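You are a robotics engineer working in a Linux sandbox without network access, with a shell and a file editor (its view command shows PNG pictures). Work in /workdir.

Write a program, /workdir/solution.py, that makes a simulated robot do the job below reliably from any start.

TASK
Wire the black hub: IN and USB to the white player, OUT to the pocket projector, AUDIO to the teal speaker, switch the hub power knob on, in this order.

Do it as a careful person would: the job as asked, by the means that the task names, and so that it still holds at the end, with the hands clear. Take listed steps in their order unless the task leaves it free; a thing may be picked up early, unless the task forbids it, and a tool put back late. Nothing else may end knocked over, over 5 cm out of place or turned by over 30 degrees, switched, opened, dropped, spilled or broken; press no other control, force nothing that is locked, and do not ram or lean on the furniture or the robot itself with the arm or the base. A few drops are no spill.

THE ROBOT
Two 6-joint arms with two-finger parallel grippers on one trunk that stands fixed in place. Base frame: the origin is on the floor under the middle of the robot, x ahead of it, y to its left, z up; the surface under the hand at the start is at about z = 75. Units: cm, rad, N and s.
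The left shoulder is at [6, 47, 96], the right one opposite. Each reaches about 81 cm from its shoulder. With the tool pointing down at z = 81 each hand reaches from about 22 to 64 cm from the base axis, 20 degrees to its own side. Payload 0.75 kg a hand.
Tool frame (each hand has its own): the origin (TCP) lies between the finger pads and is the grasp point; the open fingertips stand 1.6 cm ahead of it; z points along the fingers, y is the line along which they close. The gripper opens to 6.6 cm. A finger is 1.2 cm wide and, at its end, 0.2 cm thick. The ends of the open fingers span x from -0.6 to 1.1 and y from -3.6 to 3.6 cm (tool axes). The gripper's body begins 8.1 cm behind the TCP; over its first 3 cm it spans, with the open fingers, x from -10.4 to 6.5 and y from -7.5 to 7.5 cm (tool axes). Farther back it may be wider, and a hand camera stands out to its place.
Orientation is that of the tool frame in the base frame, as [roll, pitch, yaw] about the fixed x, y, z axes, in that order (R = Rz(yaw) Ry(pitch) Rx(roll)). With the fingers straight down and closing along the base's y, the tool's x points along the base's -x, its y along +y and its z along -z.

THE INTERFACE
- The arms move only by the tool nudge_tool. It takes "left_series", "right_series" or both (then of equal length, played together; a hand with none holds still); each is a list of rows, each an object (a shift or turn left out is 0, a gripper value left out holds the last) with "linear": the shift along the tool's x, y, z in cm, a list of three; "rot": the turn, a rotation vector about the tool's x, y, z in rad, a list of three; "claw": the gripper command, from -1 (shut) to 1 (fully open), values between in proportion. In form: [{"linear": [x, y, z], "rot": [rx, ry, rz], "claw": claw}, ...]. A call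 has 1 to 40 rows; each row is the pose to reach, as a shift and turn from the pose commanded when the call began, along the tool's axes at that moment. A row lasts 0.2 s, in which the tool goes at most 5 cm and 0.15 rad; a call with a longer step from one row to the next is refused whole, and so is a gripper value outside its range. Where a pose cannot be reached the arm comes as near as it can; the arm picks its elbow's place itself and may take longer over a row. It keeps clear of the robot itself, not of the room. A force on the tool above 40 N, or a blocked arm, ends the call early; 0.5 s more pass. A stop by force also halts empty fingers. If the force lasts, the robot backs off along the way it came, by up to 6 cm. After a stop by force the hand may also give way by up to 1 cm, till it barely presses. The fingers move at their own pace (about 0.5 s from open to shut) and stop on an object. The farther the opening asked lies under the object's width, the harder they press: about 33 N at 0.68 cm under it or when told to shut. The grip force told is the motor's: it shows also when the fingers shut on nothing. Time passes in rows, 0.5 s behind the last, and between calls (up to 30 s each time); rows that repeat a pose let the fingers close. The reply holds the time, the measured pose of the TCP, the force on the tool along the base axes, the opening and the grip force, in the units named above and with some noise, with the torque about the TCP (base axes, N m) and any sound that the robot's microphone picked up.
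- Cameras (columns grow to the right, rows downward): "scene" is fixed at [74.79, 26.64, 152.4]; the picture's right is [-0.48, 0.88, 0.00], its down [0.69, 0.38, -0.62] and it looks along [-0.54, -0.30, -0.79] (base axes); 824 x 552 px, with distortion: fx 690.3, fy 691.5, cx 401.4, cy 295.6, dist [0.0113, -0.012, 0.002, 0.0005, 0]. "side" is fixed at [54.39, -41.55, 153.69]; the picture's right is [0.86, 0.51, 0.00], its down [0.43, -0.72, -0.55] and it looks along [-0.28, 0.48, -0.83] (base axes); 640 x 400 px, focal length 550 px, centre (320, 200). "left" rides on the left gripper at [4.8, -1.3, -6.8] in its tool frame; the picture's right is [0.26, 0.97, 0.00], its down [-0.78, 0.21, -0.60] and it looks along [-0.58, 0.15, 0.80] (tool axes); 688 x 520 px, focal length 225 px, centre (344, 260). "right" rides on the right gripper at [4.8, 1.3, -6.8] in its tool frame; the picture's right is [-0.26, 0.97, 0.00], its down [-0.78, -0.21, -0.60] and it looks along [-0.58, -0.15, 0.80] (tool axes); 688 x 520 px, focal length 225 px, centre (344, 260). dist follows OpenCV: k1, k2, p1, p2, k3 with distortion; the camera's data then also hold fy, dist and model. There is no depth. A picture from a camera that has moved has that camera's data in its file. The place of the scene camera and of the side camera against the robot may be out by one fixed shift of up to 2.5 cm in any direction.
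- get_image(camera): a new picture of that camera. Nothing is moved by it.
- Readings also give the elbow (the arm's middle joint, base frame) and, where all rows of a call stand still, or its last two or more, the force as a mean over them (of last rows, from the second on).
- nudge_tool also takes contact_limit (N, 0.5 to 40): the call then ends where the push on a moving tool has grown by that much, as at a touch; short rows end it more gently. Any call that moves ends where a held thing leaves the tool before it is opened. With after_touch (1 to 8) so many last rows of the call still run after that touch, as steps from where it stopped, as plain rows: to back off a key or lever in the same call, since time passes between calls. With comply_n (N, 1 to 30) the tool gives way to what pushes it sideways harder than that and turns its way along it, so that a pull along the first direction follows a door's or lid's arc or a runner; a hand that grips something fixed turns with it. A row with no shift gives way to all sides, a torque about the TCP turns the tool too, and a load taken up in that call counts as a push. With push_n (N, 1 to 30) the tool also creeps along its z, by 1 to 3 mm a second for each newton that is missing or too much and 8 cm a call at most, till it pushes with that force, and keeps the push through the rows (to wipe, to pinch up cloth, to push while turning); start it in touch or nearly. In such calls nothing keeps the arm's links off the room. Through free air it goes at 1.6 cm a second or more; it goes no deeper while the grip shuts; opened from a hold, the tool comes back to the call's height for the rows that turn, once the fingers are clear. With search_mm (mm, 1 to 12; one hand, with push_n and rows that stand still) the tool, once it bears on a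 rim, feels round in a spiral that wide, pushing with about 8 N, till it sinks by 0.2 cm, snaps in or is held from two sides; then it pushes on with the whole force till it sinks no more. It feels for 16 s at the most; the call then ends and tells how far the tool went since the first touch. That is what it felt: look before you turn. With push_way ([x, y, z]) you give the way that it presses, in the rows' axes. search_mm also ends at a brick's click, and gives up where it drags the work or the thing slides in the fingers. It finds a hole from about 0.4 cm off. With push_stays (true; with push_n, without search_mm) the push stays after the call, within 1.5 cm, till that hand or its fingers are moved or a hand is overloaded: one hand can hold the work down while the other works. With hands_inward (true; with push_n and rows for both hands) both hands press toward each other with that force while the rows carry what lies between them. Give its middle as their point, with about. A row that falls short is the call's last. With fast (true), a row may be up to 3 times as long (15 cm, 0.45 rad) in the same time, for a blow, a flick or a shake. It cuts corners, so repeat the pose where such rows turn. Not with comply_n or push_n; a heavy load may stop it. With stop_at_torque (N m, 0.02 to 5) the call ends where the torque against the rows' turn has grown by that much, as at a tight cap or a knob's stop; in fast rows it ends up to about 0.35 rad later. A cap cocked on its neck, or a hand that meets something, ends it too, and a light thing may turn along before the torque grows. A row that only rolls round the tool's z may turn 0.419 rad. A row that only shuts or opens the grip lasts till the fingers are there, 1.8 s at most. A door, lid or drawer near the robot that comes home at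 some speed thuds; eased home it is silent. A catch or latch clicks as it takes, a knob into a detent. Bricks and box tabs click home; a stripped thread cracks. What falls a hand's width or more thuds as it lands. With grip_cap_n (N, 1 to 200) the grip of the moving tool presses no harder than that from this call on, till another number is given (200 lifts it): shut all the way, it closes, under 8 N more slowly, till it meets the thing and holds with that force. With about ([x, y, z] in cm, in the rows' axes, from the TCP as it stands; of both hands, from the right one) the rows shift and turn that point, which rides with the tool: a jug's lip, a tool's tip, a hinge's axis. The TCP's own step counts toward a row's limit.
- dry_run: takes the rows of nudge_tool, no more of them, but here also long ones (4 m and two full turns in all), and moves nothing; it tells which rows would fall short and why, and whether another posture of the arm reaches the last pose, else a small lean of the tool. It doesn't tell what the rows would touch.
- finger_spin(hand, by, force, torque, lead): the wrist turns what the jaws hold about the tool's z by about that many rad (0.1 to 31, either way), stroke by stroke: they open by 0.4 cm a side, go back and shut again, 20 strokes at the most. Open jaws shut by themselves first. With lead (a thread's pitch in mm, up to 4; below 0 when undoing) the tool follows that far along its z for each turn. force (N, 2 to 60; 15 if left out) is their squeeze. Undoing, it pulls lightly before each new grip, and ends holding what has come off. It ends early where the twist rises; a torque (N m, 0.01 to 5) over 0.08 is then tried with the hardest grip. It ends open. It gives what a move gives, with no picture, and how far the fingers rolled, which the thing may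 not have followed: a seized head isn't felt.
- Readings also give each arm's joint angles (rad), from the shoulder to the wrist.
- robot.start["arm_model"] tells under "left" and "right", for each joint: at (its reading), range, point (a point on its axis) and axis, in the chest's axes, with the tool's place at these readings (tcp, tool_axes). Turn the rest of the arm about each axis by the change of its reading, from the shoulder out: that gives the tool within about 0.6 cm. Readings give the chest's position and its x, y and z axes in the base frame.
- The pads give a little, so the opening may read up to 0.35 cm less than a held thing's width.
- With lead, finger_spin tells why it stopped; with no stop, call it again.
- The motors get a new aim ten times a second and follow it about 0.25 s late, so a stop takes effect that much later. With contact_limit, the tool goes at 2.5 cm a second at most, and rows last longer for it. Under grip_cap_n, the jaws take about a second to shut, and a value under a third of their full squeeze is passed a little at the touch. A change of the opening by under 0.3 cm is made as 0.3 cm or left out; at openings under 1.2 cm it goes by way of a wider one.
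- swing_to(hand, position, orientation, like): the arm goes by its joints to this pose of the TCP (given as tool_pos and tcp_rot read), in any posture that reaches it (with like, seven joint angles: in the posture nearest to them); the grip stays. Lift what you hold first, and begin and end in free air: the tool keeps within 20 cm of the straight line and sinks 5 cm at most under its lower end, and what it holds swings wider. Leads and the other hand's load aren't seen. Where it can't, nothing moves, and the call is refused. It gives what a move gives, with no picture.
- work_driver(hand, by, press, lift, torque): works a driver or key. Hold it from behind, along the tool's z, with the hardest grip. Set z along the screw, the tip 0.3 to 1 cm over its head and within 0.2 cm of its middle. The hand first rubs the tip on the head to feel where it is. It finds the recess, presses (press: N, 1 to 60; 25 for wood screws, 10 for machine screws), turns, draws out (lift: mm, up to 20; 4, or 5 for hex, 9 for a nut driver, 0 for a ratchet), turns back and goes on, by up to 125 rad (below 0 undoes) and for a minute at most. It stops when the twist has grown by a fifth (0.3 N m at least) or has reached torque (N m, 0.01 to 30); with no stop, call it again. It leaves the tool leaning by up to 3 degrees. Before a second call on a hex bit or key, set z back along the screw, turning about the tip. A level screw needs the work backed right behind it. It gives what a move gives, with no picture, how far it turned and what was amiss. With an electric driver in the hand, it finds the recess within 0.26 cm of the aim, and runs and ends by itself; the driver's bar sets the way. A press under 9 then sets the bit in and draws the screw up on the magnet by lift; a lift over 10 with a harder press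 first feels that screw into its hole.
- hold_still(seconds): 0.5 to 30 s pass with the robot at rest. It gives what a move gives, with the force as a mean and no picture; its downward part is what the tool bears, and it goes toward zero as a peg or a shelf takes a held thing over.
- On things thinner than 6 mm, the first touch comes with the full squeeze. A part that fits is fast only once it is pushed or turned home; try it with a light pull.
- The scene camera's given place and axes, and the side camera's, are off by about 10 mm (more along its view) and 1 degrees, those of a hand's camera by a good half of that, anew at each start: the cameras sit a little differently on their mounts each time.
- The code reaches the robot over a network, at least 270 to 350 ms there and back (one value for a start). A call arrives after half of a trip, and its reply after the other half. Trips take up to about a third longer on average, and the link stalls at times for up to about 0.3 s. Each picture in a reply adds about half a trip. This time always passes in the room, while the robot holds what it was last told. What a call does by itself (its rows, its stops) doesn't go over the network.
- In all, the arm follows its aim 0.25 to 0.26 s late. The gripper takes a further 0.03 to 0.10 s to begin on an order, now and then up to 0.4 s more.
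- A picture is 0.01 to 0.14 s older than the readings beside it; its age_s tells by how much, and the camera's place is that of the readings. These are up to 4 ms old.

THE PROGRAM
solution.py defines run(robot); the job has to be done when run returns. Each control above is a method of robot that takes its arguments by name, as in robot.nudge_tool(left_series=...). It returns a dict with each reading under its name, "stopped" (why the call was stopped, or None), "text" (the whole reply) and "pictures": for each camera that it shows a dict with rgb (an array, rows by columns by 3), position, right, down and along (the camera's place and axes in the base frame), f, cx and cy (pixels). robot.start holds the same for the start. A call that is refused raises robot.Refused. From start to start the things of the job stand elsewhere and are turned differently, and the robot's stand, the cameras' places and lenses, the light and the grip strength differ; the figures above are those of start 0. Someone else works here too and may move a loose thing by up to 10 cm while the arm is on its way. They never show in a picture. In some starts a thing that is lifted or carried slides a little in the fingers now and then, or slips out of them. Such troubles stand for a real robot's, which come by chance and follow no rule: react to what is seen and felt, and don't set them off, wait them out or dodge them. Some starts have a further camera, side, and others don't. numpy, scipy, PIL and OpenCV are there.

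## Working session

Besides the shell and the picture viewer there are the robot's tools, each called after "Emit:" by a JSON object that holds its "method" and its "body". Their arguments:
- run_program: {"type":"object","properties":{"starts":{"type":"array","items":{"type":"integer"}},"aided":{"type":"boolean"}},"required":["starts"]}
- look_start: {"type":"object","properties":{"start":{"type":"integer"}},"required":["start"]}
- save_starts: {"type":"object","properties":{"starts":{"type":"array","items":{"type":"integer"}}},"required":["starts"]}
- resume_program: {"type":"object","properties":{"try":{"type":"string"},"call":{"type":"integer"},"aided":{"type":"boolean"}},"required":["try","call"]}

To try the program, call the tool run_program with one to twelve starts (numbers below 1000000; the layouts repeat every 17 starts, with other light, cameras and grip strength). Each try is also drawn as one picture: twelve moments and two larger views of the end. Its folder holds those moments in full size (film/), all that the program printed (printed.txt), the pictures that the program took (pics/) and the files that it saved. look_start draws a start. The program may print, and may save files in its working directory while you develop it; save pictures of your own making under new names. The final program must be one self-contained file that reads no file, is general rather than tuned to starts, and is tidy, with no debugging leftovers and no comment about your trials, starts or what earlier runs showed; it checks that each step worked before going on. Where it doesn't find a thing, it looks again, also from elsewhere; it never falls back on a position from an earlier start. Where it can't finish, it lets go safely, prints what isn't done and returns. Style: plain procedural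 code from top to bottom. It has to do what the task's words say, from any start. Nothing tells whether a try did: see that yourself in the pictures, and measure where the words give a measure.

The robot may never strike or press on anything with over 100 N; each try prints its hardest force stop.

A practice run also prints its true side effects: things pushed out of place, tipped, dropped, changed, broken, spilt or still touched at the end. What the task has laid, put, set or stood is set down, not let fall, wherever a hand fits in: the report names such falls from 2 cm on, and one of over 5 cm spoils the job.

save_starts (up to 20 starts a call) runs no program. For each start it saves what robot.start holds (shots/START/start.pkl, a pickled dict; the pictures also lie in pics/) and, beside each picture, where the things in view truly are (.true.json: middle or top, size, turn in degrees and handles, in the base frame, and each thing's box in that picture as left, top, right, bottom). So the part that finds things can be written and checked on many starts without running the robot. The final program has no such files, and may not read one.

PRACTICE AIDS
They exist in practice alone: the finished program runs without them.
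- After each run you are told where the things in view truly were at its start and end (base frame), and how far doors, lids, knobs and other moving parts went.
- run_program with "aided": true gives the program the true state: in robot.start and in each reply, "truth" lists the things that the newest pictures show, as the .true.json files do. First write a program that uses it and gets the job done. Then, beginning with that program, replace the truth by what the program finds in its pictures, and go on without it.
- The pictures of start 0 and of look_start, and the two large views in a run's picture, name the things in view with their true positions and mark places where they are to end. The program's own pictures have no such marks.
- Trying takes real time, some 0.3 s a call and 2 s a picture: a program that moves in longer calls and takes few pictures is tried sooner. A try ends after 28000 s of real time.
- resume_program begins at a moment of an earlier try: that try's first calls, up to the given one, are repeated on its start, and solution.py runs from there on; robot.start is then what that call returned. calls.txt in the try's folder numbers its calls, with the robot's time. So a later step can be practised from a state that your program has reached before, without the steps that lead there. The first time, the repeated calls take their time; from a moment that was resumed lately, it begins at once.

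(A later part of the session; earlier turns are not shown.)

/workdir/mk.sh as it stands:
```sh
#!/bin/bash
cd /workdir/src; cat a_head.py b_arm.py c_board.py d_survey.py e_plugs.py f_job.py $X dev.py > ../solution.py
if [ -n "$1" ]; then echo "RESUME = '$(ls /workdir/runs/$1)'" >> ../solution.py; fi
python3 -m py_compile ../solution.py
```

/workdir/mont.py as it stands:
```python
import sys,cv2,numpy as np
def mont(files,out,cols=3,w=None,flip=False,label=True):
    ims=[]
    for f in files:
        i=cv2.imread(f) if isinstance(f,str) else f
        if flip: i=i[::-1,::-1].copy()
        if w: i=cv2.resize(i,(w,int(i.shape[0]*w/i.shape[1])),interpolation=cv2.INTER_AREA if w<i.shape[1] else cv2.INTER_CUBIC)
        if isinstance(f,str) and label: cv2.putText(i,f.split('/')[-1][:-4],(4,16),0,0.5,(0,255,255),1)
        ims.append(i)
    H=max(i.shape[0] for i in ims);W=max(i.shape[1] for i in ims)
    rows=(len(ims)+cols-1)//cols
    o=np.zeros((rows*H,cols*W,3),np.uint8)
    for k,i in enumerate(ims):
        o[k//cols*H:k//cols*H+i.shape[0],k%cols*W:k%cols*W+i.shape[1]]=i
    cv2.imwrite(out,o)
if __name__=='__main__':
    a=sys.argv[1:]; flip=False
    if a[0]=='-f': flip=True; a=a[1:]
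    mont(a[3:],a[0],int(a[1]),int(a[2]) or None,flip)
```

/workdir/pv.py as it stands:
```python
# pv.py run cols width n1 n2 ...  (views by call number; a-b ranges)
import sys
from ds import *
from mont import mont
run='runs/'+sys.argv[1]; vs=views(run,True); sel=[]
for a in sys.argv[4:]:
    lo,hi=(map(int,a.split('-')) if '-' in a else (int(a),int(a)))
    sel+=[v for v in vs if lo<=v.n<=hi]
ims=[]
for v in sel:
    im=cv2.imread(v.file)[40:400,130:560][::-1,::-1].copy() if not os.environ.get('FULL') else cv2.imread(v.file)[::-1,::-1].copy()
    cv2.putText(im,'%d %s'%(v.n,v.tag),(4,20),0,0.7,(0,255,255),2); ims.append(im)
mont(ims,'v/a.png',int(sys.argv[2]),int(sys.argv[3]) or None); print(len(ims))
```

View /workdir/v/a.png

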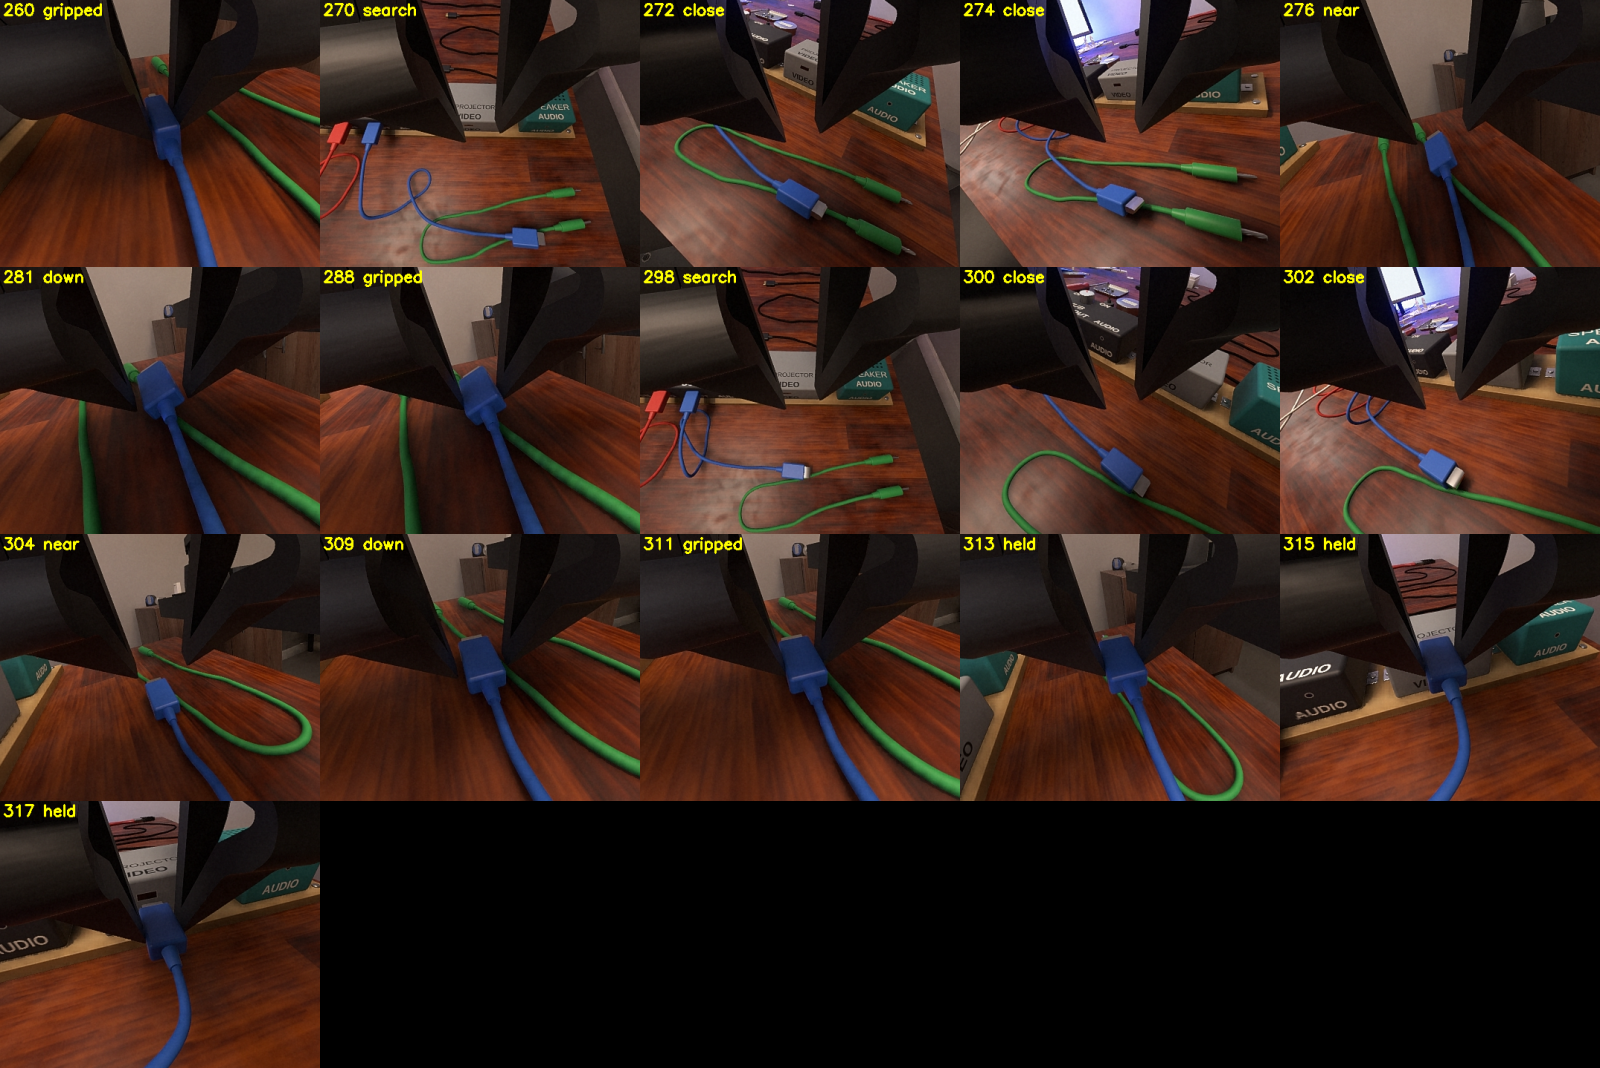

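```bash
cd /workdir && cat > odd.sh <<'EOF'
#!/bin/bash
# odd.sh RUNPREFIX: only the irregular events
for d in runs/$1_start*; do echo "== ${d#runs/} $(tail -1 $d/notes.txt | cut -d' ' -f1-2) rim:$(grep -c 'NO 9 ' $d/notes.txt) searches:$(grep -c ' search ' $d/notes.txt) slid:$(grep -c SLID $d/notes.txt)"; grep -E "RELAY|RESULT.* NO ([1-3][0-9]|[36]) |MISS|PUTDOWN|STOPPED|SHOVE|PINCH|TROUBLE|Error|thud|out of reach" $d/notes.txt | sed -E 's/np.float64//g; s/\{.hand.*//' | cut -c1-${2:-120}; done
EOF
chmod +x odd.sh; ./odd.sh 017 | grep -v "row 1 steps"; grep -B12 "MISS" runs/017_start235/notes.txt | grep -vE "register|off |glide|place" | cut -c1-170
```

```text
== 017_start221 411 675s rim:0 searches:8 slid:0
== 017_start223 452 739s rim:2 searches:8 slid:0
407 651s STOPPED stopped in row 9 (right hand): the held thing left the tool; the commanded pose is now the measured one
== 017_start224 470 764s rim:1 searches:9 slid:0
177 296s PUTDOWN [-13.4 15.01 2.81] 0.00
414 664s SHOVE speaker AUDIO 0.12 
424 680s RESULT speaker AUDIO NO 23 [0.05 0.04 -0.03 -0.09 -0.1]
== 017_start225 481 763s rim:4 searches:8 slid:0
== 017_start226 443 746s rim:1 searches:8 slid:0
391 651s RESULT speaker AUDIO NO 27 [1.02 0.96 0.93 0.8 0.74 0.62 0.59 0.18 0.14 -0.82]
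397 658s SHOVE speaker AUDIO 0.27 
== 017_start229  rim:0 searches:6 slid:0
262 445s PUTDOWN [-10.62 -28.12 2.94] 0.00
263 449s TEXT right hand out of reach, approached as far as the arm can: row 15 (row 15: the arm can't take that pose fr
263 449s TROUBLE Traceback (most recent call last):
== 017_start230 431 700s rim:0 searches:8 slid:0
377 605s RESULT speaker AUDIO NO 27 [1.1 1.05 0.91 0.87 0.73 0.59 0.57 0.01 -0.07 -0.22]
384 613s SHOVE speaker AUDIO 0.30 
== 017_start231 434 704s rim:0 searches:8 slid:0
380 610s RESULT speaker AUDIO NO 24 [1.14 1.06 1.05 0.96 0.87 0.68 0.6 0.58 -0.38]
386 617s SHOVE speaker AUDIO 0.65 
== 017_start233 411 662s rim:0 searches:8 slid:0
== 017_start234 426 690s rim:0 searches:8 slid:0
381 605s SHOVE hub IN 0.11 
392 626s RESULT hub IN NO 23 [0.13 0.13 0.11 0.1 0.09]
== 017_start235 522 860s rim:1 searches:11 slid:1
111 196s RESULT player VIDEO NO 12 [0.93 0.82 0.77 0.73 0.73]
193 320s MISS white the plug has turned in the fingers
194 322s PUTDOWN [-10.37 27.63 2.23] 0.00
256 428s MISS blue the plug is not where it was
271 458s PINCHED 2.12
279 470s PUTDOWN [-10.58 -8.4 2.52] -0.00
== 017_start236 455 745s rim:0 searches:9 slid:0
211 336s PLAN blue hub OUT RELAY right [25 0] 1.50 False ([-9.01 -28.17 0.58] rpy [0 -0 -97] 0.90)
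222 359s PUTDOWN [-10.89 -4.46 2.46] 0.00
404 649s SHOVE speaker AUDIO 0.17 
417 668s STOPPED stopped in row 3 (right hand): the force on the tool passed its limit at 40 N (the readings are from af
417 668s RESULT speaker AUDIO NO 33 [0.13 0.1 0.07 -0.02 -0.03 -0.03 -0.05 0.03]
184 308s near ([-8.55 23.09 0.91] rpy [4 -3 72] 0.73 RAISED) moved [0.1 -0.01 0.11] || est-true [0.3 0.03 0.31] yaw 72 tilt 90
189 314s down ([-8.82 22.94 0.63] rpy [4 3 75] 0.34 RAISED) moved [-0.26 -0.15 -0.28] || est-true [0.14 -0.15 0.22] yaw 72 tilt 90
191 316s gripped 1.58 prior [-0.73 -0 1.78] fit [-0.65 0.07 1.66] [-0.02 -2.28 -0.03] 0.35 || est-true [0.01 -0.21 0.12] yaw 73 tilt 90
193 320s held [-0 -0.01 0.01] [-0 -0.6 0.5] 0.27 [0.38 -0.05 -0.17] [-0.3 -2.4 1] 0.42 
193 320s MISS white the plug has turned in the fingers
--
249 414s PLAN blue hub OUT direct right [25 0] 1.15 False ([-9.72 -20.62 0.64] rpy [0 -0 -61] 0.79)
251 422s near ([-9.71 -20.66 0.61] rpy [0 1 -61] 0.93) moved [0.01 -0.03 -0.03] || est-true [0.23 -0.03 0.03] yaw -61 tilt 90
256 428s down ([-9.22 -20.43 0.63] rpy [0 0 -55] 0.13) moved [0.49 0.23 0.02] || est-true [-0.32 -0.29 0.04] yaw -57 tilt 90
256 428s MISS blue the plug is not where it was
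```

```bash
cd /workdir && python3 pv.py 017_start235 5 320 176-193 245-278 >/dev/null; awk '$1>=176 && $1<=184' runs/017_start235/notes.txt | grep -vE "register|off " | cut -c1-170
```

```text
176 290s gap hub USB [-0.03 0.03 -0.03] [0.16 0.74 -0.03] 1.00 || est-true [0.22 0.03 -0] yaw 0 tilt 89
176 290s MARK white
178 293s search white ([-8.6 23.09 0.55] rpy [0 0 72] 0.97)
182 300s close white ([-8.65 23.1 0.8] rpy [0 0 72] 0.96 RAISED) ([-13.45 -39.7 0.56] rpy [-0 -0 93] 0.09)
182 300s place 0 1.50 0.03 0
182 300s place 0 2.00 0.02 0
182 300s place 0 1.15 0.04 0
182 300s place 0 2.50 0.02 0
182 300s PLAN white player USB direct left [25 0] 1.50 False ([-8.65 23.1 0.8] rpy [0 0 72] 0.96 RAISED)
184 308s near ([-8.55 23.09 0.91] rpy [4 -3 72] 0.73 RAISED) moved [0.1 -0.01 0.11] || est-true [0.3 0.03 0.31] yaw 72 tilt 90
```

View /workdir/v/a.png

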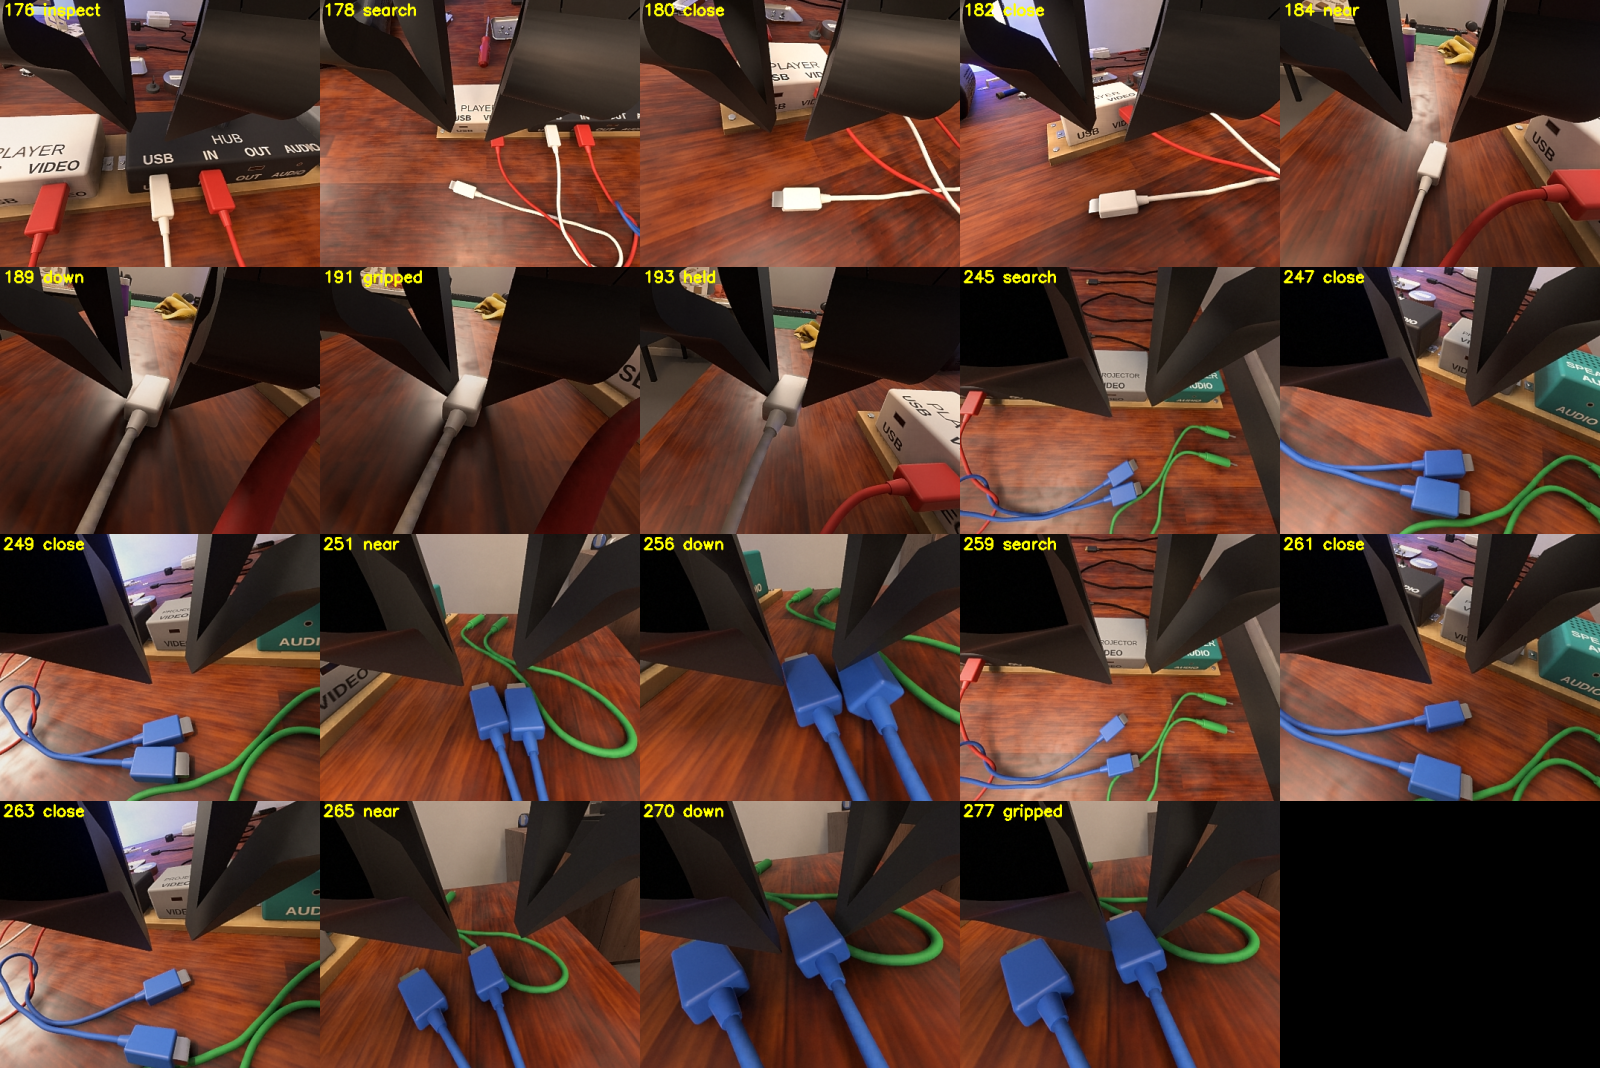

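```bash
cd /workdir && ./mk.sh && tail -1 solution.py
```

```text
RESUME = None
```

Emit:
{"method": "run_program", "body": {"starts": [238,240,241,242,243,245,246,247,249,252,253,254], "aided": true}}

```text
start 238: the program ran to its end; ended at 712 s after 427 calls; force stops 0; side effects: none; picture: runs/019_start238/film.png
truly, at the start (base frame, cm): red video lead middle [35.3, 9.6, 75.3]; red video plug middle [42.0, 20.7, 75.6], turned -22.0 degrees; red video plug middle [38.1, 22.3, 75.6], turned -22.0 degrees; white power lead middle [25.7, 12.5, 75.2]; white power plug middle [32.2, 23.8, 75.5], turned -21.0 degrees; white power plug middle [28.2, 25.3, 75.5], turned -21.0 degrees; blue video lead middle [40.1, -4.0, 75.3]; blue video plug middle [43.2, -16.7, 75.6], turned -176.0 degrees; blue video plug middle [39.0, -17.0, 75.6], turned -176.0 degrees; green audio lead middle [26.8, -8.6, 75.3]; green audio plug middle [33.5, -20.1, 75.6], turned -159.0 degrees; green audio plug middle [29.6, -21.6, 75.6], turned -159.0 degrees; hub power knob middle [52.0, 4.0, 82.0], turned to 0.0 degrees (shut 0.0, open 90.0); video lead plug middle [62.0, -7.0, 75.5], turned 0.0 degrees
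truly, at the end (base frame, cm): red video lead middle [33.8, 14.1, 78.1]; red video plug middle [45.0, 20.3, 79.6], turned -90.0 degrees; red video plug middle [45.0, 6.6, 79.6], turned -91.0 degrees; white power lead middle [33.7, 17.4, 77.6]; white power plug middle [45.0, 25.7, 79.6], turned -90.0 degrees; white power plug middle [45.0, 11.5, 79.6], turned -90.0 degrees; blue video lead middle [34.5, -6.4, 77.5]; blue video plug middle [45.0, -13.5, 79.6], turned -90.0 degrees; blue video plug middle [45.0, 1.5, 79.6], turned -89.0 degrees; green audio lead middle [35.6, -13.8, 77.4]; green audio plug middle [45.2, -26.5, 79.6], turned -90.0 degrees; green audio plug middle [45.3, -3.5, 79.6], turned -90.0 degrees; hub power knob middle [52.0, 4.0, 82.0], turned to 90.0 degrees (shut 0.0, open 90.0); yellow cloth middle [45.9, 65.7, 76.6], its own corners [[45.9, 75.2, 75.1], [40.9, 67.6, 75.1], [41.4, 59.1, 76.1], [53.3, 69.7, 75.3]], 32% lying open
truly, parts that move: hub power knob turns from 0 (shut) to 90 (open) degrees: 0 at the start, 0 to 90 on the way, 90 at the end
cpu 38

start 240: the program ran to its end; ended at 760 s after 476 calls; force stops 0; side effects: none; picture: runs/019_start240/film.png
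truly, at the start (base frame, cm): red video lead middle [42.6, 2.8, 75.3]; red video plug middle [47.0, 14.9, 75.6], turned -10.0 degrees; red video plug middle [43.0, 15.9, 75.6], turned -11.0 degrees; white power lead middle [38.6, 14.9, 75.3]; white power plug middle [47.4, 24.7, 75.5], turned -27.0 degrees; white power plug middle [43.6, 26.6, 75.5], turned -27.0 degrees; blue video lead middle [43.9, -22.8, 75.4]; blue video plug middle [47.1, -35.3, 75.6], turned -173.0 degrees; blue video plug middle [43.0, -35.8, 75.6], turned -173.0 degrees; green audio lead middle [45.1, -11.5, 76.0]; green audio plug middle [38.2, -22.6, 75.6], turned -29.0 degrees; green audio plug middle [35.0, -18.8, 75.6], turned -64.0 degrees; hub power knob middle [57.0, -1.0, 82.0], turned to 0.0 degrees (shut 0.0, open 90.0)
truly, at the end (base frame, cm): red video lead middle [38.8, 8.2, 77.4]; red video plug middle [50.0, 15.3, 79.6], turned -90.0 degrees; red video plug middle [50.0, 1.5, 79.6], turned -90.0 degrees; white power lead middle [38.9, 14.0, 77.6]; white power plug middle [50.0, 20.7, 79.7], turned -90.0 degrees; white power plug middle [50.0, 6.5, 79.6], turned -90.0 degrees; blue video lead middle [40.9, -14.0, 77.5]; blue video plug middle [50.0, -18.5, 79.6], turned -91.0 degrees; blue video plug middle [50.0, -3.6, 79.6], turned -89.0 degrees; green audio lead middle [39.5, -18.2, 78.2]; green audio plug middle [50.3, -31.5, 79.6], turned 89.0 degrees; green audio plug middle [50.3, -8.5, 79.6], turned 90.0 degrees; hub power knob middle [57.0, -1.0, 82.0], turned to 90.0 degrees (shut 0.0, open 90.0); purple swab tube middle [37.5, 52.5, 78.7], turned -90.0 degrees; blue spray bottle middle [34.5, 58.0, 79.1], turned -90.0 degrees; green lens brush middle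 [37.5, 63.2, 79.4], turned -90.0 degrees
truly, parts that move: hub power knob turns from 0 (shut) to 90 (open) degrees: 0 at the start, 0 to 90 on the way, 90 at the end
cpu 38

start 241: the program ran to its end; ended at 744 s after 451 calls; force stops 0; side effects: none; picture: runs/019_start241/film.png
truly, at the start (base frame, cm): red video lead middle [47.1, 10.2, 75.3]; red video plug middle [47.2, 23.2, 75.6], turned 9.0 degrees; red video plug middle [43.1, 22.5, 75.6], turned 9.0 degrees; white power lead middle [31.8, -0.2, 75.3]; white power plug middle [37.1, 11.7, 75.5], turned -15.0 degrees; white power plug middle [33.0, 12.8, 75.5], turned -15.0 degrees; blue video lead middle [43.3, -20.3, 75.4]; blue video plug middle [46.8, -32.7, 75.6], turned -174.0 degrees; blue video plug middle [42.7, -33.3, 75.6], turned -174.0 degrees; green audio lead middle [40.7, -17.6, 75.6]; green audio plug middle [38.0, -30.8, 75.6], turned 164.0 degrees; green audio plug middle [33.6, -28.4, 75.6], turned 159.0 degrees; hub power knob middle [57.0, -1.0, 82.0], turned to 0.0 degrees (shut 0.0, open 90.0)
truly, at the end (base frame, cm): red video lead middle [42.5, 13.8, 78.7]; red video plug middle [50.0, 1.6, 79.6], turned -92.0 degrees; red video plug middle [50.0, 15.4, 79.6], turned -93.0 degrees; white power lead middle [38.8, 13.6, 77.5]; white power plug middle [50.0, 20.7, 79.6], turned -90.0 degrees; white power plug middle [50.0, 6.5, 79.6], turned -91.0 degrees; blue video lead middle [40.8, -13.4, 77.1]; blue video plug middle [50.0, -18.5, 79.6], turned -90.0 degrees; blue video plug middle [50.0, -3.6, 79.6], turned -89.0 degrees; green audio lead middle [39.7, -18.4, 78.6]; green audio plug middle [50.3, -8.5, 79.6], turned -90.0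 degrees; green audio plug middle [50.3, -31.5, 79.6], turned 90.0 degrees; hub power knob middle [57.0, -1.0, 82.0], turned to 90.0 degrees (shut 0.0, open 90.0); purple swab tube middle [37.5, 52.5, 78.7], turned -90.0 degrees; blue spray bottle middle [34.5, 58.0, 79.1], turned -90.0 degrees; green lens brush middle [37.5, 63.2, 79.4], turned -90.0 degrees
truly, parts that move: hub power knob turns from 0 (shut) to 90 (open) degrees: 0 at the start, 0 to 90 on the way, 90 at the end
cpu 38

start 242: the program ran to its end; ended at 757 s after 474 calls; force stops 0; side effects: none; picture: runs/019_start242/film.png
truly, at the start (base frame, cm): red video lead middle [46.5, 5.3, 75.3]; red video plug middle [47.7, 18.2, 75.6], turned 4.0 degrees; red video plug middle [43.5, 17.9, 75.6], turned 4.0 degrees; white power lead middle [39.1, 13.4, 75.3]; white power plug middle [37.9, 26.4, 75.5], turned 15.0 degrees; white power plug middle [33.8, 25.3, 75.5], turned 15.0 degrees; blue video lead middle [45.7, -19.1, 75.3]; blue video plug middle [47.7, -31.9, 75.6], turned 179.0 degrees; blue video plug middle [43.5, -31.9, 75.6], turned 179.0 degrees; green audio lead middle [32.6, -14.0, 75.3]; green audio plug middle [36.2, -26.7, 75.6], turned -174.0 degrees; green audio plug middle [32.0, -27.2, 75.6], turned -174.0 degrees; hub power knob middle [57.0, -1.0, 82.0], turned to 0.0 degrees (shut 0.0, open 90.0)
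truly, at the end (base frame, cm): red video lead middle [37.8, 8.1, 77.3]; red video plug middle [50.0, 1.5, 79.6], turned -90.0 degrees; red video plug middle [50.0, 15.3, 79.6], turned -89.0 degrees; white power lead middle [38.3, 13.2, 77.2]; white power plug middle [50.0, 6.5, 79.6], turned -91.0 degrees; white power plug middle [50.0, 20.7, 79.6], turned -90.0 degrees; blue video lead middle [39.4, -11.8, 77.5]; blue video plug middle [50.0, -18.5, 79.5], turned -91.0 degrees; blue video plug middle [50.0, -3.6, 79.6], turned -89.0 degrees; green audio lead middle [40.6, -18.7, 77.4]; green audio plug middle [50.3, -31.5, 79.6], turned -90.0 degrees; green audio plug middle [50.3, -8.5, 79.6], turned -90.0 degrees; hub power knob middle [57.0, -1.0, 82.0], turned to 90.0 degrees (shut 0.0, open 90.0); purple swab tube middle [37.5, 52.5, 78.7], turned -90.0 degrees; blue spray bottle middle [34.5, 58.0, 79.1], turned -90.0 degrees; green lens brush middle [37.5, 63.2, 79.4], turned -90.0 degrees
truly, parts that move: hub power knob turns from 0 (shut) to 90 (open) degrees: 0 at the start, 0 to 90 on the way, 90 at the end
cpu 37

start 243: the program ran to its end; ended at 896 s after 531 calls; force stops 0; side effects: none; picture: runs/019_start243/film.png
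truly, at the start (base frame, cm): red video lead middle [41.6, 6.4, 78.4]; red video plug middle [41.3, 16.4, 75.6], turned 16.0 degrees; red video plug middle [37.2, 15.3, 75.6], turned 16.0 degrees; white power lead middle [30.2, 18.7, 75.3]; white power plug middle [36.2, 30.2, 75.5], turned -18.0 degrees; white power plug middle [32.2, 31.5, 75.5], turned -18.0 degrees; blue video lead middle [38.6, -16.2, 75.3]; blue video plug middle [41.3, -28.4, 75.6], turned 180.0 degrees; blue video plug middle [37.2, -29.6, 75.6], turned -178.0 degrees; green audio lead middle [37.2, -6.8, 75.4]; green audio plug middle [38.4, -20.0, 75.6], turned 180.0 degrees; green audio plug middle [34.7, -19.6, 75.6], turned 179.0 degrees; hub power knob middle [52.0, 4.0, 82.0], turned to 0.0 degrees (shut 0.0, open 90.0); video lead plug middle [62.0, -7.1, 75.5], turned 0.0 degrees; cross bit middle [67.5, 10.0, 77.1], turned -90.0 degrees
truly, at the end (base frame, cm): red video lead middle [35.5, 13.9, 78.5]; red video plug middle [45.0, 6.5, 79.5], turned -90.0 degrees; red video plug middle [45.0, 20.3, 79.6], turned -90.0 degrees; white power lead middle [33.8, 18.5, 77.6]; white power plug middle [45.0, 25.7, 79.6], turned -90.0 degrees; white power plug middle [45.0, 11.5, 79.6], turned -90.0 degrees; blue video lead middle [35.5, -7.8, 77.8]; blue video plug middle [45.0, -13.5, 79.6], turned -91.0 degrees; blue video plug middle [45.0, 1.4, 79.6], turned -89.0 degrees; green audio lead middle [35.7, -14.5, 78.1]; green audio plug middle [45.3, -26.5, 79.6], turned -90.0 degrees; green audio plug middle [45.3, -3.5, 79.6], turned -90.0 degrees; hub power knob middle [52.0, 4.0, 82.0], turned to 90.0 degrees (shut 0.0, open 90.0); purple swab tube middle [32.5, 57.5, 78.7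], turned -90.0 degrees; blue spray bottle middle [29.5, 63.0, 79.1], turned -90.0 degrees; green lens brush middle [32.5, 68.2, 79.4], turned -90.0 degrees
truly, parts that move: hub power knob turns from 0 (shut) to 90 (open) degrees: 0 at the start, 0 to 90 on the way, 90 at the end
cpu 45

start 245: the program ran to its end; ended at 708 s after 413 calls; force stops 0; side effects: none; picture: runs/019_start245/film.png
truly, at the start (base frame, cm): red video lead middle [35.0, 1.6, 75.3]; red video plug middle [41.7, 12.7, 75.6], turned -22.0 degrees; red video plug middle [37.8, 14.3, 75.6], turned -22.0 degrees; white power lead middle [26.7, 15.7, 75.3]; white power plug middle [32.6, 27.2, 75.5], turned -18.0 degrees; white power plug middle [28.6, 28.5, 75.5], turned -18.0 degrees; blue video lead middle [41.8, -8.0, 75.3]; blue video plug middle [42.4, -21.1, 75.6], turned 169.0 degrees; blue video plug middle [38.3, -20.3, 75.6], turned 169.0 degrees; green audio lead middle [38.5, -16.1, 75.5]; green audio plug middle [35.0, -28.5, 75.6], turned 157.0 degrees; green audio plug middle [31.1, -26.8, 75.6], turned 157.0 degrees; hub power knob middle [52.0, 4.0, 82.0], turned to 0.0 degrees (shut 0.0, open 90.0); video lead plug middle [62.0, -7.0, 75.5], turned 0.0 degrees
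truly, at the end (base frame, cm): red video lead middle [33.8, 13.9, 78.2]; red video plug middle [45.0, 20.3, 79.6], turned -90.0 degrees; red video plug middle [45.0, 6.5, 79.6], turned -90.0 degrees; white power lead middle [33.7, 17.3, 77.6]; white power plug middle [45.0, 25.7, 79.6], turned -90.0 degrees; white power plug middle [45.0, 11.5, 79.6], turned -90.0 degrees; blue video lead middle [35.1, -6.4, 77.5]; blue video plug middle [45.0, -13.5, 79.6], turned -90.0 degrees; blue video plug middle [45.0, 1.5, 79.6], turned -89.0 degrees; green audio lead middle [36.3, -12.8, 78.0]; green audio plug middle [45.2, -26.5, 79.6], turned -90.0 degrees; green audio plug middle [45.3, -3.5, 79.6], turned -90.0 degrees; hub power knob middle [52.0, 4.0, 82.0], turned to 90.0 degrees (shut 0.0, open 90.0)
truly, parts that move: hub power knob turns from 0 (shut) to 90 (open) degrees: 0 at the start, 0 to 90 on the way, 90 at the end; focus ring turns from 0 (shut) to 120 (open) degrees: 20 at the start, 20 to 20 on the way, 20 at the end
cpu 37

start 246: the program ran to its end; ended at 740 s after 445 calls; force stops 0; side effects: none; picture: runs/019_start246/film.png
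truly, at the start (base frame, cm): red video lead middle [40.6, 17.0, 75.3]; red video plug middle [42.7, 29.8, 75.6], turned 0.0 degrees; red video plug middle [38.5, 29.8, 75.6], turned 0.0 degrees; white power lead middle [33.0, 15.6, 75.3]; white power plug middle [33.6, 28.6, 75.5], turned 7.0 degrees; white power plug middle [29.4, 28.1, 75.5], turned 7.0 degrees; blue video lead middle [41.3, -4.2, 75.3]; blue video plug middle [40.9, -17.2, 75.6], turned 169.0 degrees; blue video plug middle [36.8, -16.4, 75.6], turned 169.0 degrees; green audio lead middle [32.6, -16.4, 75.3]; green audio plug middle [37.1, -29.0, 75.6], turned -174.0 degrees; green audio plug middle [32.9, -29.4, 75.6], turned -174.0 degrees; hub power knob middle [52.0, 4.0, 82.0], turned to 0.0 degrees (shut 0.0, open 90.0)
truly, at the end (base frame, cm): red video lead middle [39.3, 8.9, 77.5]; red video plug middle [45.0, 20.3, 79.6], turned -89.0 degrees; red video plug middle [45.0, 6.6, 79.6], turned -91.0 degrees; white power lead middle [33.8, 18.6, 77.5]; white power plug middle [45.0, 25.7, 79.6], turned -90.0 degrees; white power plug middle [45.0, 11.5, 79.6], turned -90.0 degrees; blue video lead middle [39.1, -1.4, 77.7]; blue video plug middle [45.0, -13.5, 79.5], turned -90.0 degrees; blue video plug middle [45.0, 1.5, 79.6], turned -90.0 degrees; green audio lead middle [35.8, -14.9, 77.6]; green audio plug middle [45.3, -26.5, 79.6], turned -90.0 degrees; green audio plug middle [45.3, -3.5, 79.6], turned -89.0 degrees; hub power knob middle [52.0, 4.0, 82.0], turned to 90.0 degrees (shut 0.0, open 90.0); purple swab tube middle [32.5, 57.5, 78.7], turned -90.0 degrees; blue spray bottle middle [29.5, 63.0, 79.1], turned -90.0 degrees; green lens brush middle [32.5, 68.2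, 79.4], turned -90.0 degrees
truly, parts that move: hub power knob turns from 0 (shut) to 90 (open) degrees: 0 at the start, 0 to 90 on the way, 90 at the end; focus ring turns from 0 (shut) to 120 (open) degrees: 20 at the start, 20 to 20 on the way, 20 at the end
cpu 37

start 247: the program ran to its end; ended at 956 s after 519 calls; force stops 0; side effects: none; picture: runs/019_start247/film.png
truly, at the start (base frame, cm): red video lead middle [38.3, 11.4, 75.4]; red video plug middle [42.0, 23.9, 75.6], turned -7.0 degrees; red video plug middle [37.8, 24.4, 75.6], turned -7.0 degrees; white power lead middle [43.5, 24.1, 77.8]; white power plug middle [41.3, 36.6, 75.5], turned 31.0 degrees; white power plug middle [37.7, 34.4, 75.5], turned 31.0 degrees; blue video lead middle [39.8, -2.3, 75.4]; blue video plug middle [40.8, -15.3, 75.6], turned 175.0 degrees; blue video plug middle [36.7, -14.9, 75.6], turned 174.0 degrees; green audio lead middle [29.6, 2.1, 75.3]; green audio plug middle [30.9, -11.1, 75.6], turned 177.0 degrees; green audio plug middle [26.7, -10.8, 75.6], turned 177.0 degrees; hub power knob middle [52.0, 9.0, 82.0], turned to 0.0 degrees (shut 0.0, open 90.0); cross-head screwdriver middle [72.5, 26.4, 76.1], turned 85.0 degrees; bit stand middle [67.5, 15.0, 75.8], turned -90.0 degrees; tin lid middle [68.5, 9.5, 77.0], turned -90.0 degrees
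truly, at the end (base frame, cm): red video lead middle [38.9, 13.0, 77.9]; red video plug middle [45.0, 25.2, 79.6], turned -88.0 degrees; red video plug middle [45.0, 11.5, 79.6], turned -91.0 degrees; white power lead middle [38.3, 24.5, 79.4]; white power plug middle [34.5, 37.0, 75.8], turned -50.0 degrees; white power plug middle [45.0, 16.5, 79.5], turned -91.0 degrees; blue video lead middle [35.7, 0.5, 75.4]; blue video plug middle [40.1, -11.7, 75.6], turned -167.0 degrees; blue video plug middle [36.0, -12.4, 75.6], turned -168.0 degrees; green audio lead middle [29.6, 2.1, 75.3]; green audio plug middle [30.9, -11.1, 75.6], turned 177.0 degrees; green audio plug middle [26.7, -10.8, 75.6], turned 177.0 degrees; hub power knob middle [52.0, 9.0, 82.0], turned to 0.0 degrees (shut 0.0, open 90.0); purple swab tube middle [32.5, 62.5, 78.7], turned -90.0 degrees; blue spray bottle middle [29.5, 68.0, 79.1], turned -90.0 degrees; green lens brush middle [32.5, 73.2, 79.4], turned -90.0 degrees
truly, parts that move: hub power knob turns from 0 (shut) to 90 (open) degrees: 0 at the start, 0 to 0 on the way, 0 at the end; focus ring turns from 0 (shut) to 120 (open) degrees: 20 at the start, 20 to 20 on the way, 20 at the end
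player USB: the plug is not where it was
Stopped: no plug went into player USB. Not done: player USB, hub OUT, projector VIDEO, hub AUDIO, speaker AUDIO, the power knob.
cpu 82

start 249: the program ran to its end; ended at 706 s after 436 calls; force stops 0; side effects: none; picture: runs/019_start249/film.png
truly, at the start (base frame, cm): red video lead middle [37.9, -2.1, 75.4]; red video plug middle [42.5, 9.7, 75.6], turned -9.0 degrees; red video plug middle [38.1, 11.2, 75.6], turned -10.0 degrees; white power lead middle [38.6, 17.2, 75.3]; white power plug middle [42.8, 29.5, 75.5], turned -10.0 degrees; white power plug middle [38.6, 30.3, 75.5], turned -10.0 degrees; blue video lead middle [39.5, -12.1, 75.4]; blue video plug middle [41.3, -25.0, 75.6], turned 176.0 degrees; blue video plug middle [36.9, -24.7, 75.6], turned 179.0 degrees; green audio lead middle [36.9, -21.9, 75.4]; green audio plug middle [36.8, -35.2, 75.6], turned 170.0 degrees; green audio plug middle [32.7, -34.3, 75.6], turned 171.0 degrees; hub power knob middle [52.0, -1.0, 82.0], turned to 0.0 degrees (shut 0.0, open 90.0)
truly, at the end (base frame, cm): red video lead middle [34.2, 4.2, 77.5]; red video plug middle [45.0, 1.5, 79.6], turned -89.0 degrees; red video plug middle [45.0, 15.3, 79.6], turned -89.0 degrees; white power lead middle [34.6, 12.6, 77.7]; white power plug middle [45.0, 20.7, 79.6], turned -90.0 degrees; white power plug middle [45.0, 6.5, 79.6], turned -90.0 degrees; blue video lead middle [35.2, -8.8, 77.6]; blue video plug middle [45.0, -18.5, 79.6], turned -91.0 degrees; blue video plug middle [45.0, -3.5, 79.6], turned -89.0 degrees; green audio lead middle [34.8, -17.5, 77.9]; green audio plug middle [45.3, -8.5, 79.6], turned -89.0 degrees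; green audio plug middle [45.3, -31.5, 79.6], turned -91.0 degrees; hub power knob middle [52.0, -1.0, 82.0], turned to 90.0 degrees (shut 0.0, open 90.0); purple swab tube middle [32.5, 52.5, 78.7], turned -90.0 degrees; blue spray bottle middle [29.5, 58.0, 79.1], turned -90.0 degrees; green lens brush middle [32.5, 63.2, 79.4], turned -90.0 degrees
truly, parts that move: hub power knob turns from 0 (shut) to 90 (open) degrees: 0 at the start, 0 to 90 on the way, 90 at the end; focus ring turns from 0 (shut) to 120 (open) degrees: 20 at the start, 20 to 20 on the way, 20 at the end
cpu 37

start 252: the program ran to its end; ended at 801 s after 462 calls; force stops 0; side effects: none; picture: runs/019_start252/film.png
truly, at the start (base frame, cm): red video lead middle [46.7, -6.7, 75.4]; red video plug middle [45.5, 6.1, 75.6], turned 19.0 degrees; red video plug middle [40.5, 4.9, 75.6], turned 27.0 degrees; white power lead middle [39.6, 16.1, 75.3]; white power plug middle [45.2, 27.8, 75.5], turned -17.0 degrees; white power plug middle [41.2, 29.0, 75.5], turned -17.0 degrees; blue video lead middle [45.9, -11.3, 75.5]; blue video plug middle [47.0, -24.8, 75.6], turned 164.0 degrees; blue video plug middle [41.0, -23.0, 75.6], turned 178.0 degrees; green audio lead middle [39.9, -25.7, 75.3]; green audio plug middle [47.1, -36.2, 75.6], turned 165.0 degrees; green audio plug middle [43.0, -35.1, 75.6], turned 165.0 degrees; hub power knob middle [57.0, -1.0, 82.0], turned to 0.0 degrees (shut 0.0, open 90.0)
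truly, at the end (base frame, cm): red video lead middle [38.8, 5.2, 77.4]; red video plug middle [50.0, 1.5, 79.6], turned -91.0 degrees; red video plug middle [50.0, 15.3, 79.6], turned -90.0 degrees; white power lead middle [38.8, 13.6, 77.6]; white power plug middle [50.0, 20.7, 79.6], turned -90.0 degrees; white power plug middle [50.0, 6.6, 79.6], turned -91.0 degrees; blue video lead middle [41.2, -7.4, 78.3]; blue video plug middle [50.0, -3.5, 79.5], turned -89.0 degrees; blue video plug middle [50.0, -18.5, 79.6], turned -90.0 degrees; green audio lead middle [41.4, -19.9, 78.0]; green audio plug middle [50.3, -31.5, 79.7], turned -90.0 degrees; green audio plug middle [50.3, -8.5, 79.6], turned -90.0 degrees; hub power knob middle [57.0, -1.0, 82.0], turned to 90.0 degrees (shut 0.0, open 90.0); purple swab tube middle [37.5, 52.5, 78.7], turned -90.0 degrees; blue spray bottle middle [34.5, 58.0, 79.1], turned -90.0 degrees; green lens brush middle [37.5, 63.2, 79.4], turned -90.0 degrees
truly, parts that move: hub power knob turns from 0 (shut) to 90 (open) degrees: 0 at the start, 0 to 90 on the way, 90 at the end; focus ring turns from 0 (shut) to 120 (open) degrees: 20 at the start, 20 to 20 on the way, 20 at the end
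player VIDEO: the plug has turned in the fingers
hub OUT: the plug is not where it was
cpu 43

start 253: the program ran to its end; ended at 777 s after 436 calls; force stops 0; side effects: none; picture: runs/019_start253/film.png
truly, at the start (base frame, cm): red video lead middle [46.9, 6.8, 75.7]; red video plug middle [47.4, 20.4, 75.6], turned 5.0 degrees; red video plug middle [41.4, 18.1, 75.6], turned 10.0 degrees; white power lead middle [45.3, 26.7, 75.3]; white power plug middle [44.0, 39.6, 75.5], turned 15.0 degrees; white power plug middle [40.0, 38.5, 75.5], turned 15.0 degrees; blue video lead middle [47.4, -5.1, 75.3]; blue video plug middle [47.5, -18.0, 75.6], turned 165.0 degrees; blue video plug middle [43.1, -17.5, 75.6], turned 172.0 degrees; green audio lead middle [34.5, -11.2, 75.3]; green audio plug middle [39.0, -23.7, 75.6], turned -169.0 degrees; green audio plug middle [34.9, -24.4, 75.6], turned -169.0 degrees; hub power knob middle [57.0, 9.0, 82.0], turned to 0.0 degrees (shut 0.0, open 90.0); video lead plug middle [67.0, -2.0, 75.5], turned 0.0 degrees
truly, at the end (base frame, cm): red video lead middle [38.9, 18.1, 77.4]; red video plug middle [50.0, 25.3, 79.6], turned -89.0 degrees; red video plug middle [50.0, 11.6, 79.6], turned -91.0 degrees; white power lead middle [40.8, 24.5, 77.5]; white power plug middle [36.5, 39.0, 75.9], turned 155.0 degrees; white power plug middle [50.0, 16.6, 79.6], turned -91.0 degrees; blue video lead middle [47.4, -5.1, 75.3]; blue video plug middle [47.5, -18.0, 75.6], turned 165.0 degrees; blue video plug middle [43.1, -17.5, 75.6], turned 172.0 degrees; green audio lead middle [34.5, -11.2, 75.3]; green audio plug middle [39.0, -23.7, 75.6], turned -169.0 degrees; green audio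 plug middle [34.9, -24.4, 75.6], turned -169.0 degrees; hub power knob middle [57.0, 9.0, 82.0], turned to 0.0 degrees (shut 0.0, open 90.0); purple swab tube middle [37.5, 62.5, 78.7], turned -90.0 degrees; blue spray bottle middle [34.5, 68.0, 79.1], turned -90.0 degrees; green lens brush middle [37.5, 73.2, 79.4], turned -90.0 degrees
truly, parts that move: hub power knob turns from 0 (shut) to 90 (open) degrees: 0 at the start, 0 to 0 on the way, 0 at the end; focus ring turns from 0 (shut) to 120 (open) degrees: 20 at the start, 20 to 20 on the way, 20 at the end
Stopped: no plug went into player USB. Not done: player USB, hub OUT, projector VIDEO, hub AUDIO, speaker AUDIO, the power knob.
cpu 59

start 254: the program ran to its end; ended at 685 s after 426 calls; force stops 0; side effects: none; picture: runs/019_start254/film.png
truly, at the start (base frame, cm): red video lead middle [33.5, 9.6, 75.3]; red video plug middle [41.5, 19.8, 75.6], turned -29.0 degrees; red video plug middle [37.8, 21.8, 75.6], turned -29.0 degrees; white power lead middle [24.8, 15.0, 75.2]; white power plug middle [32.1, 25.7, 75.5], turned -25.0 degrees; white power plug middle [28.3, 27.5, 75.5], turned -25.0 degrees; blue video lead middle [37.4, -18.0, 75.3]; blue video plug middle [41.1, -30.5, 75.6], turned -173.0 degrees; blue video plug middle [37.0, -31.0, 75.6], turned -173.0 degrees; green audio lead middle [28.1, -11.7, 75.3]; green audio plug middle [34.1, -23.4, 75.6], turned -162.0 degrees; green audio plug middle [30.1, -24.7, 75.6], turned -162.0 degrees; hub power knob middle [52.0, 4.0, 82.0], turned to 0.0 degrees (shut 0.0, open 90.0); video lead plug middle [62.0, -7.0, 75.5], turned 0.0 degrees
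truly, at the end (base frame, cm): red video lead middle [33.8, 14.0, 78.1]; red video plug middle [45.0, 20.3, 79.6], turned -90.0 degrees; red video plug middle [45.0, 6.6, 79.6], turned -91.0 degrees; white power lead middle [33.7, 17.3, 77.5]; white power plug middle [45.0, 25.7, 79.6], turned -90.0 degrees; white power plug middle [45.0, 11.5, 79.6], turned -89.0 degrees; blue video lead middle [34.5, -6.5, 77.5]; blue video plug middle [45.0, -13.5, 79.6], turned -90.0 degrees; blue video plug middle [45.0, 1.4, 79.6], turned -89.0 degrees; green audio lead middle [35.6, -13.8, 77.4]; green audio plug middle [45.3, -26.5, 79.6], turned -91.0 degrees; green audio plug middle [45.3, -3.5, 79.6], turned -90.0 degrees; hub power knob middle [52.0, 4.0, 82.0], turned to 90.0 degrees (shut 0.0, open 90.0); purple swab tube middle [32.5, 57.5, 78.7], turned -90.0 degrees
truly, parts that move: hub power knob turns from 0 (shut) to 90 (open) degrees: 0 at the start, 0 to 90 on the way, 90 at the end; top desk pedestal drawer slides from 0 (shut) to 455 (open) mm: 0 at the start, 0 to 0 on the way, 0 at the end
cpu 36
```

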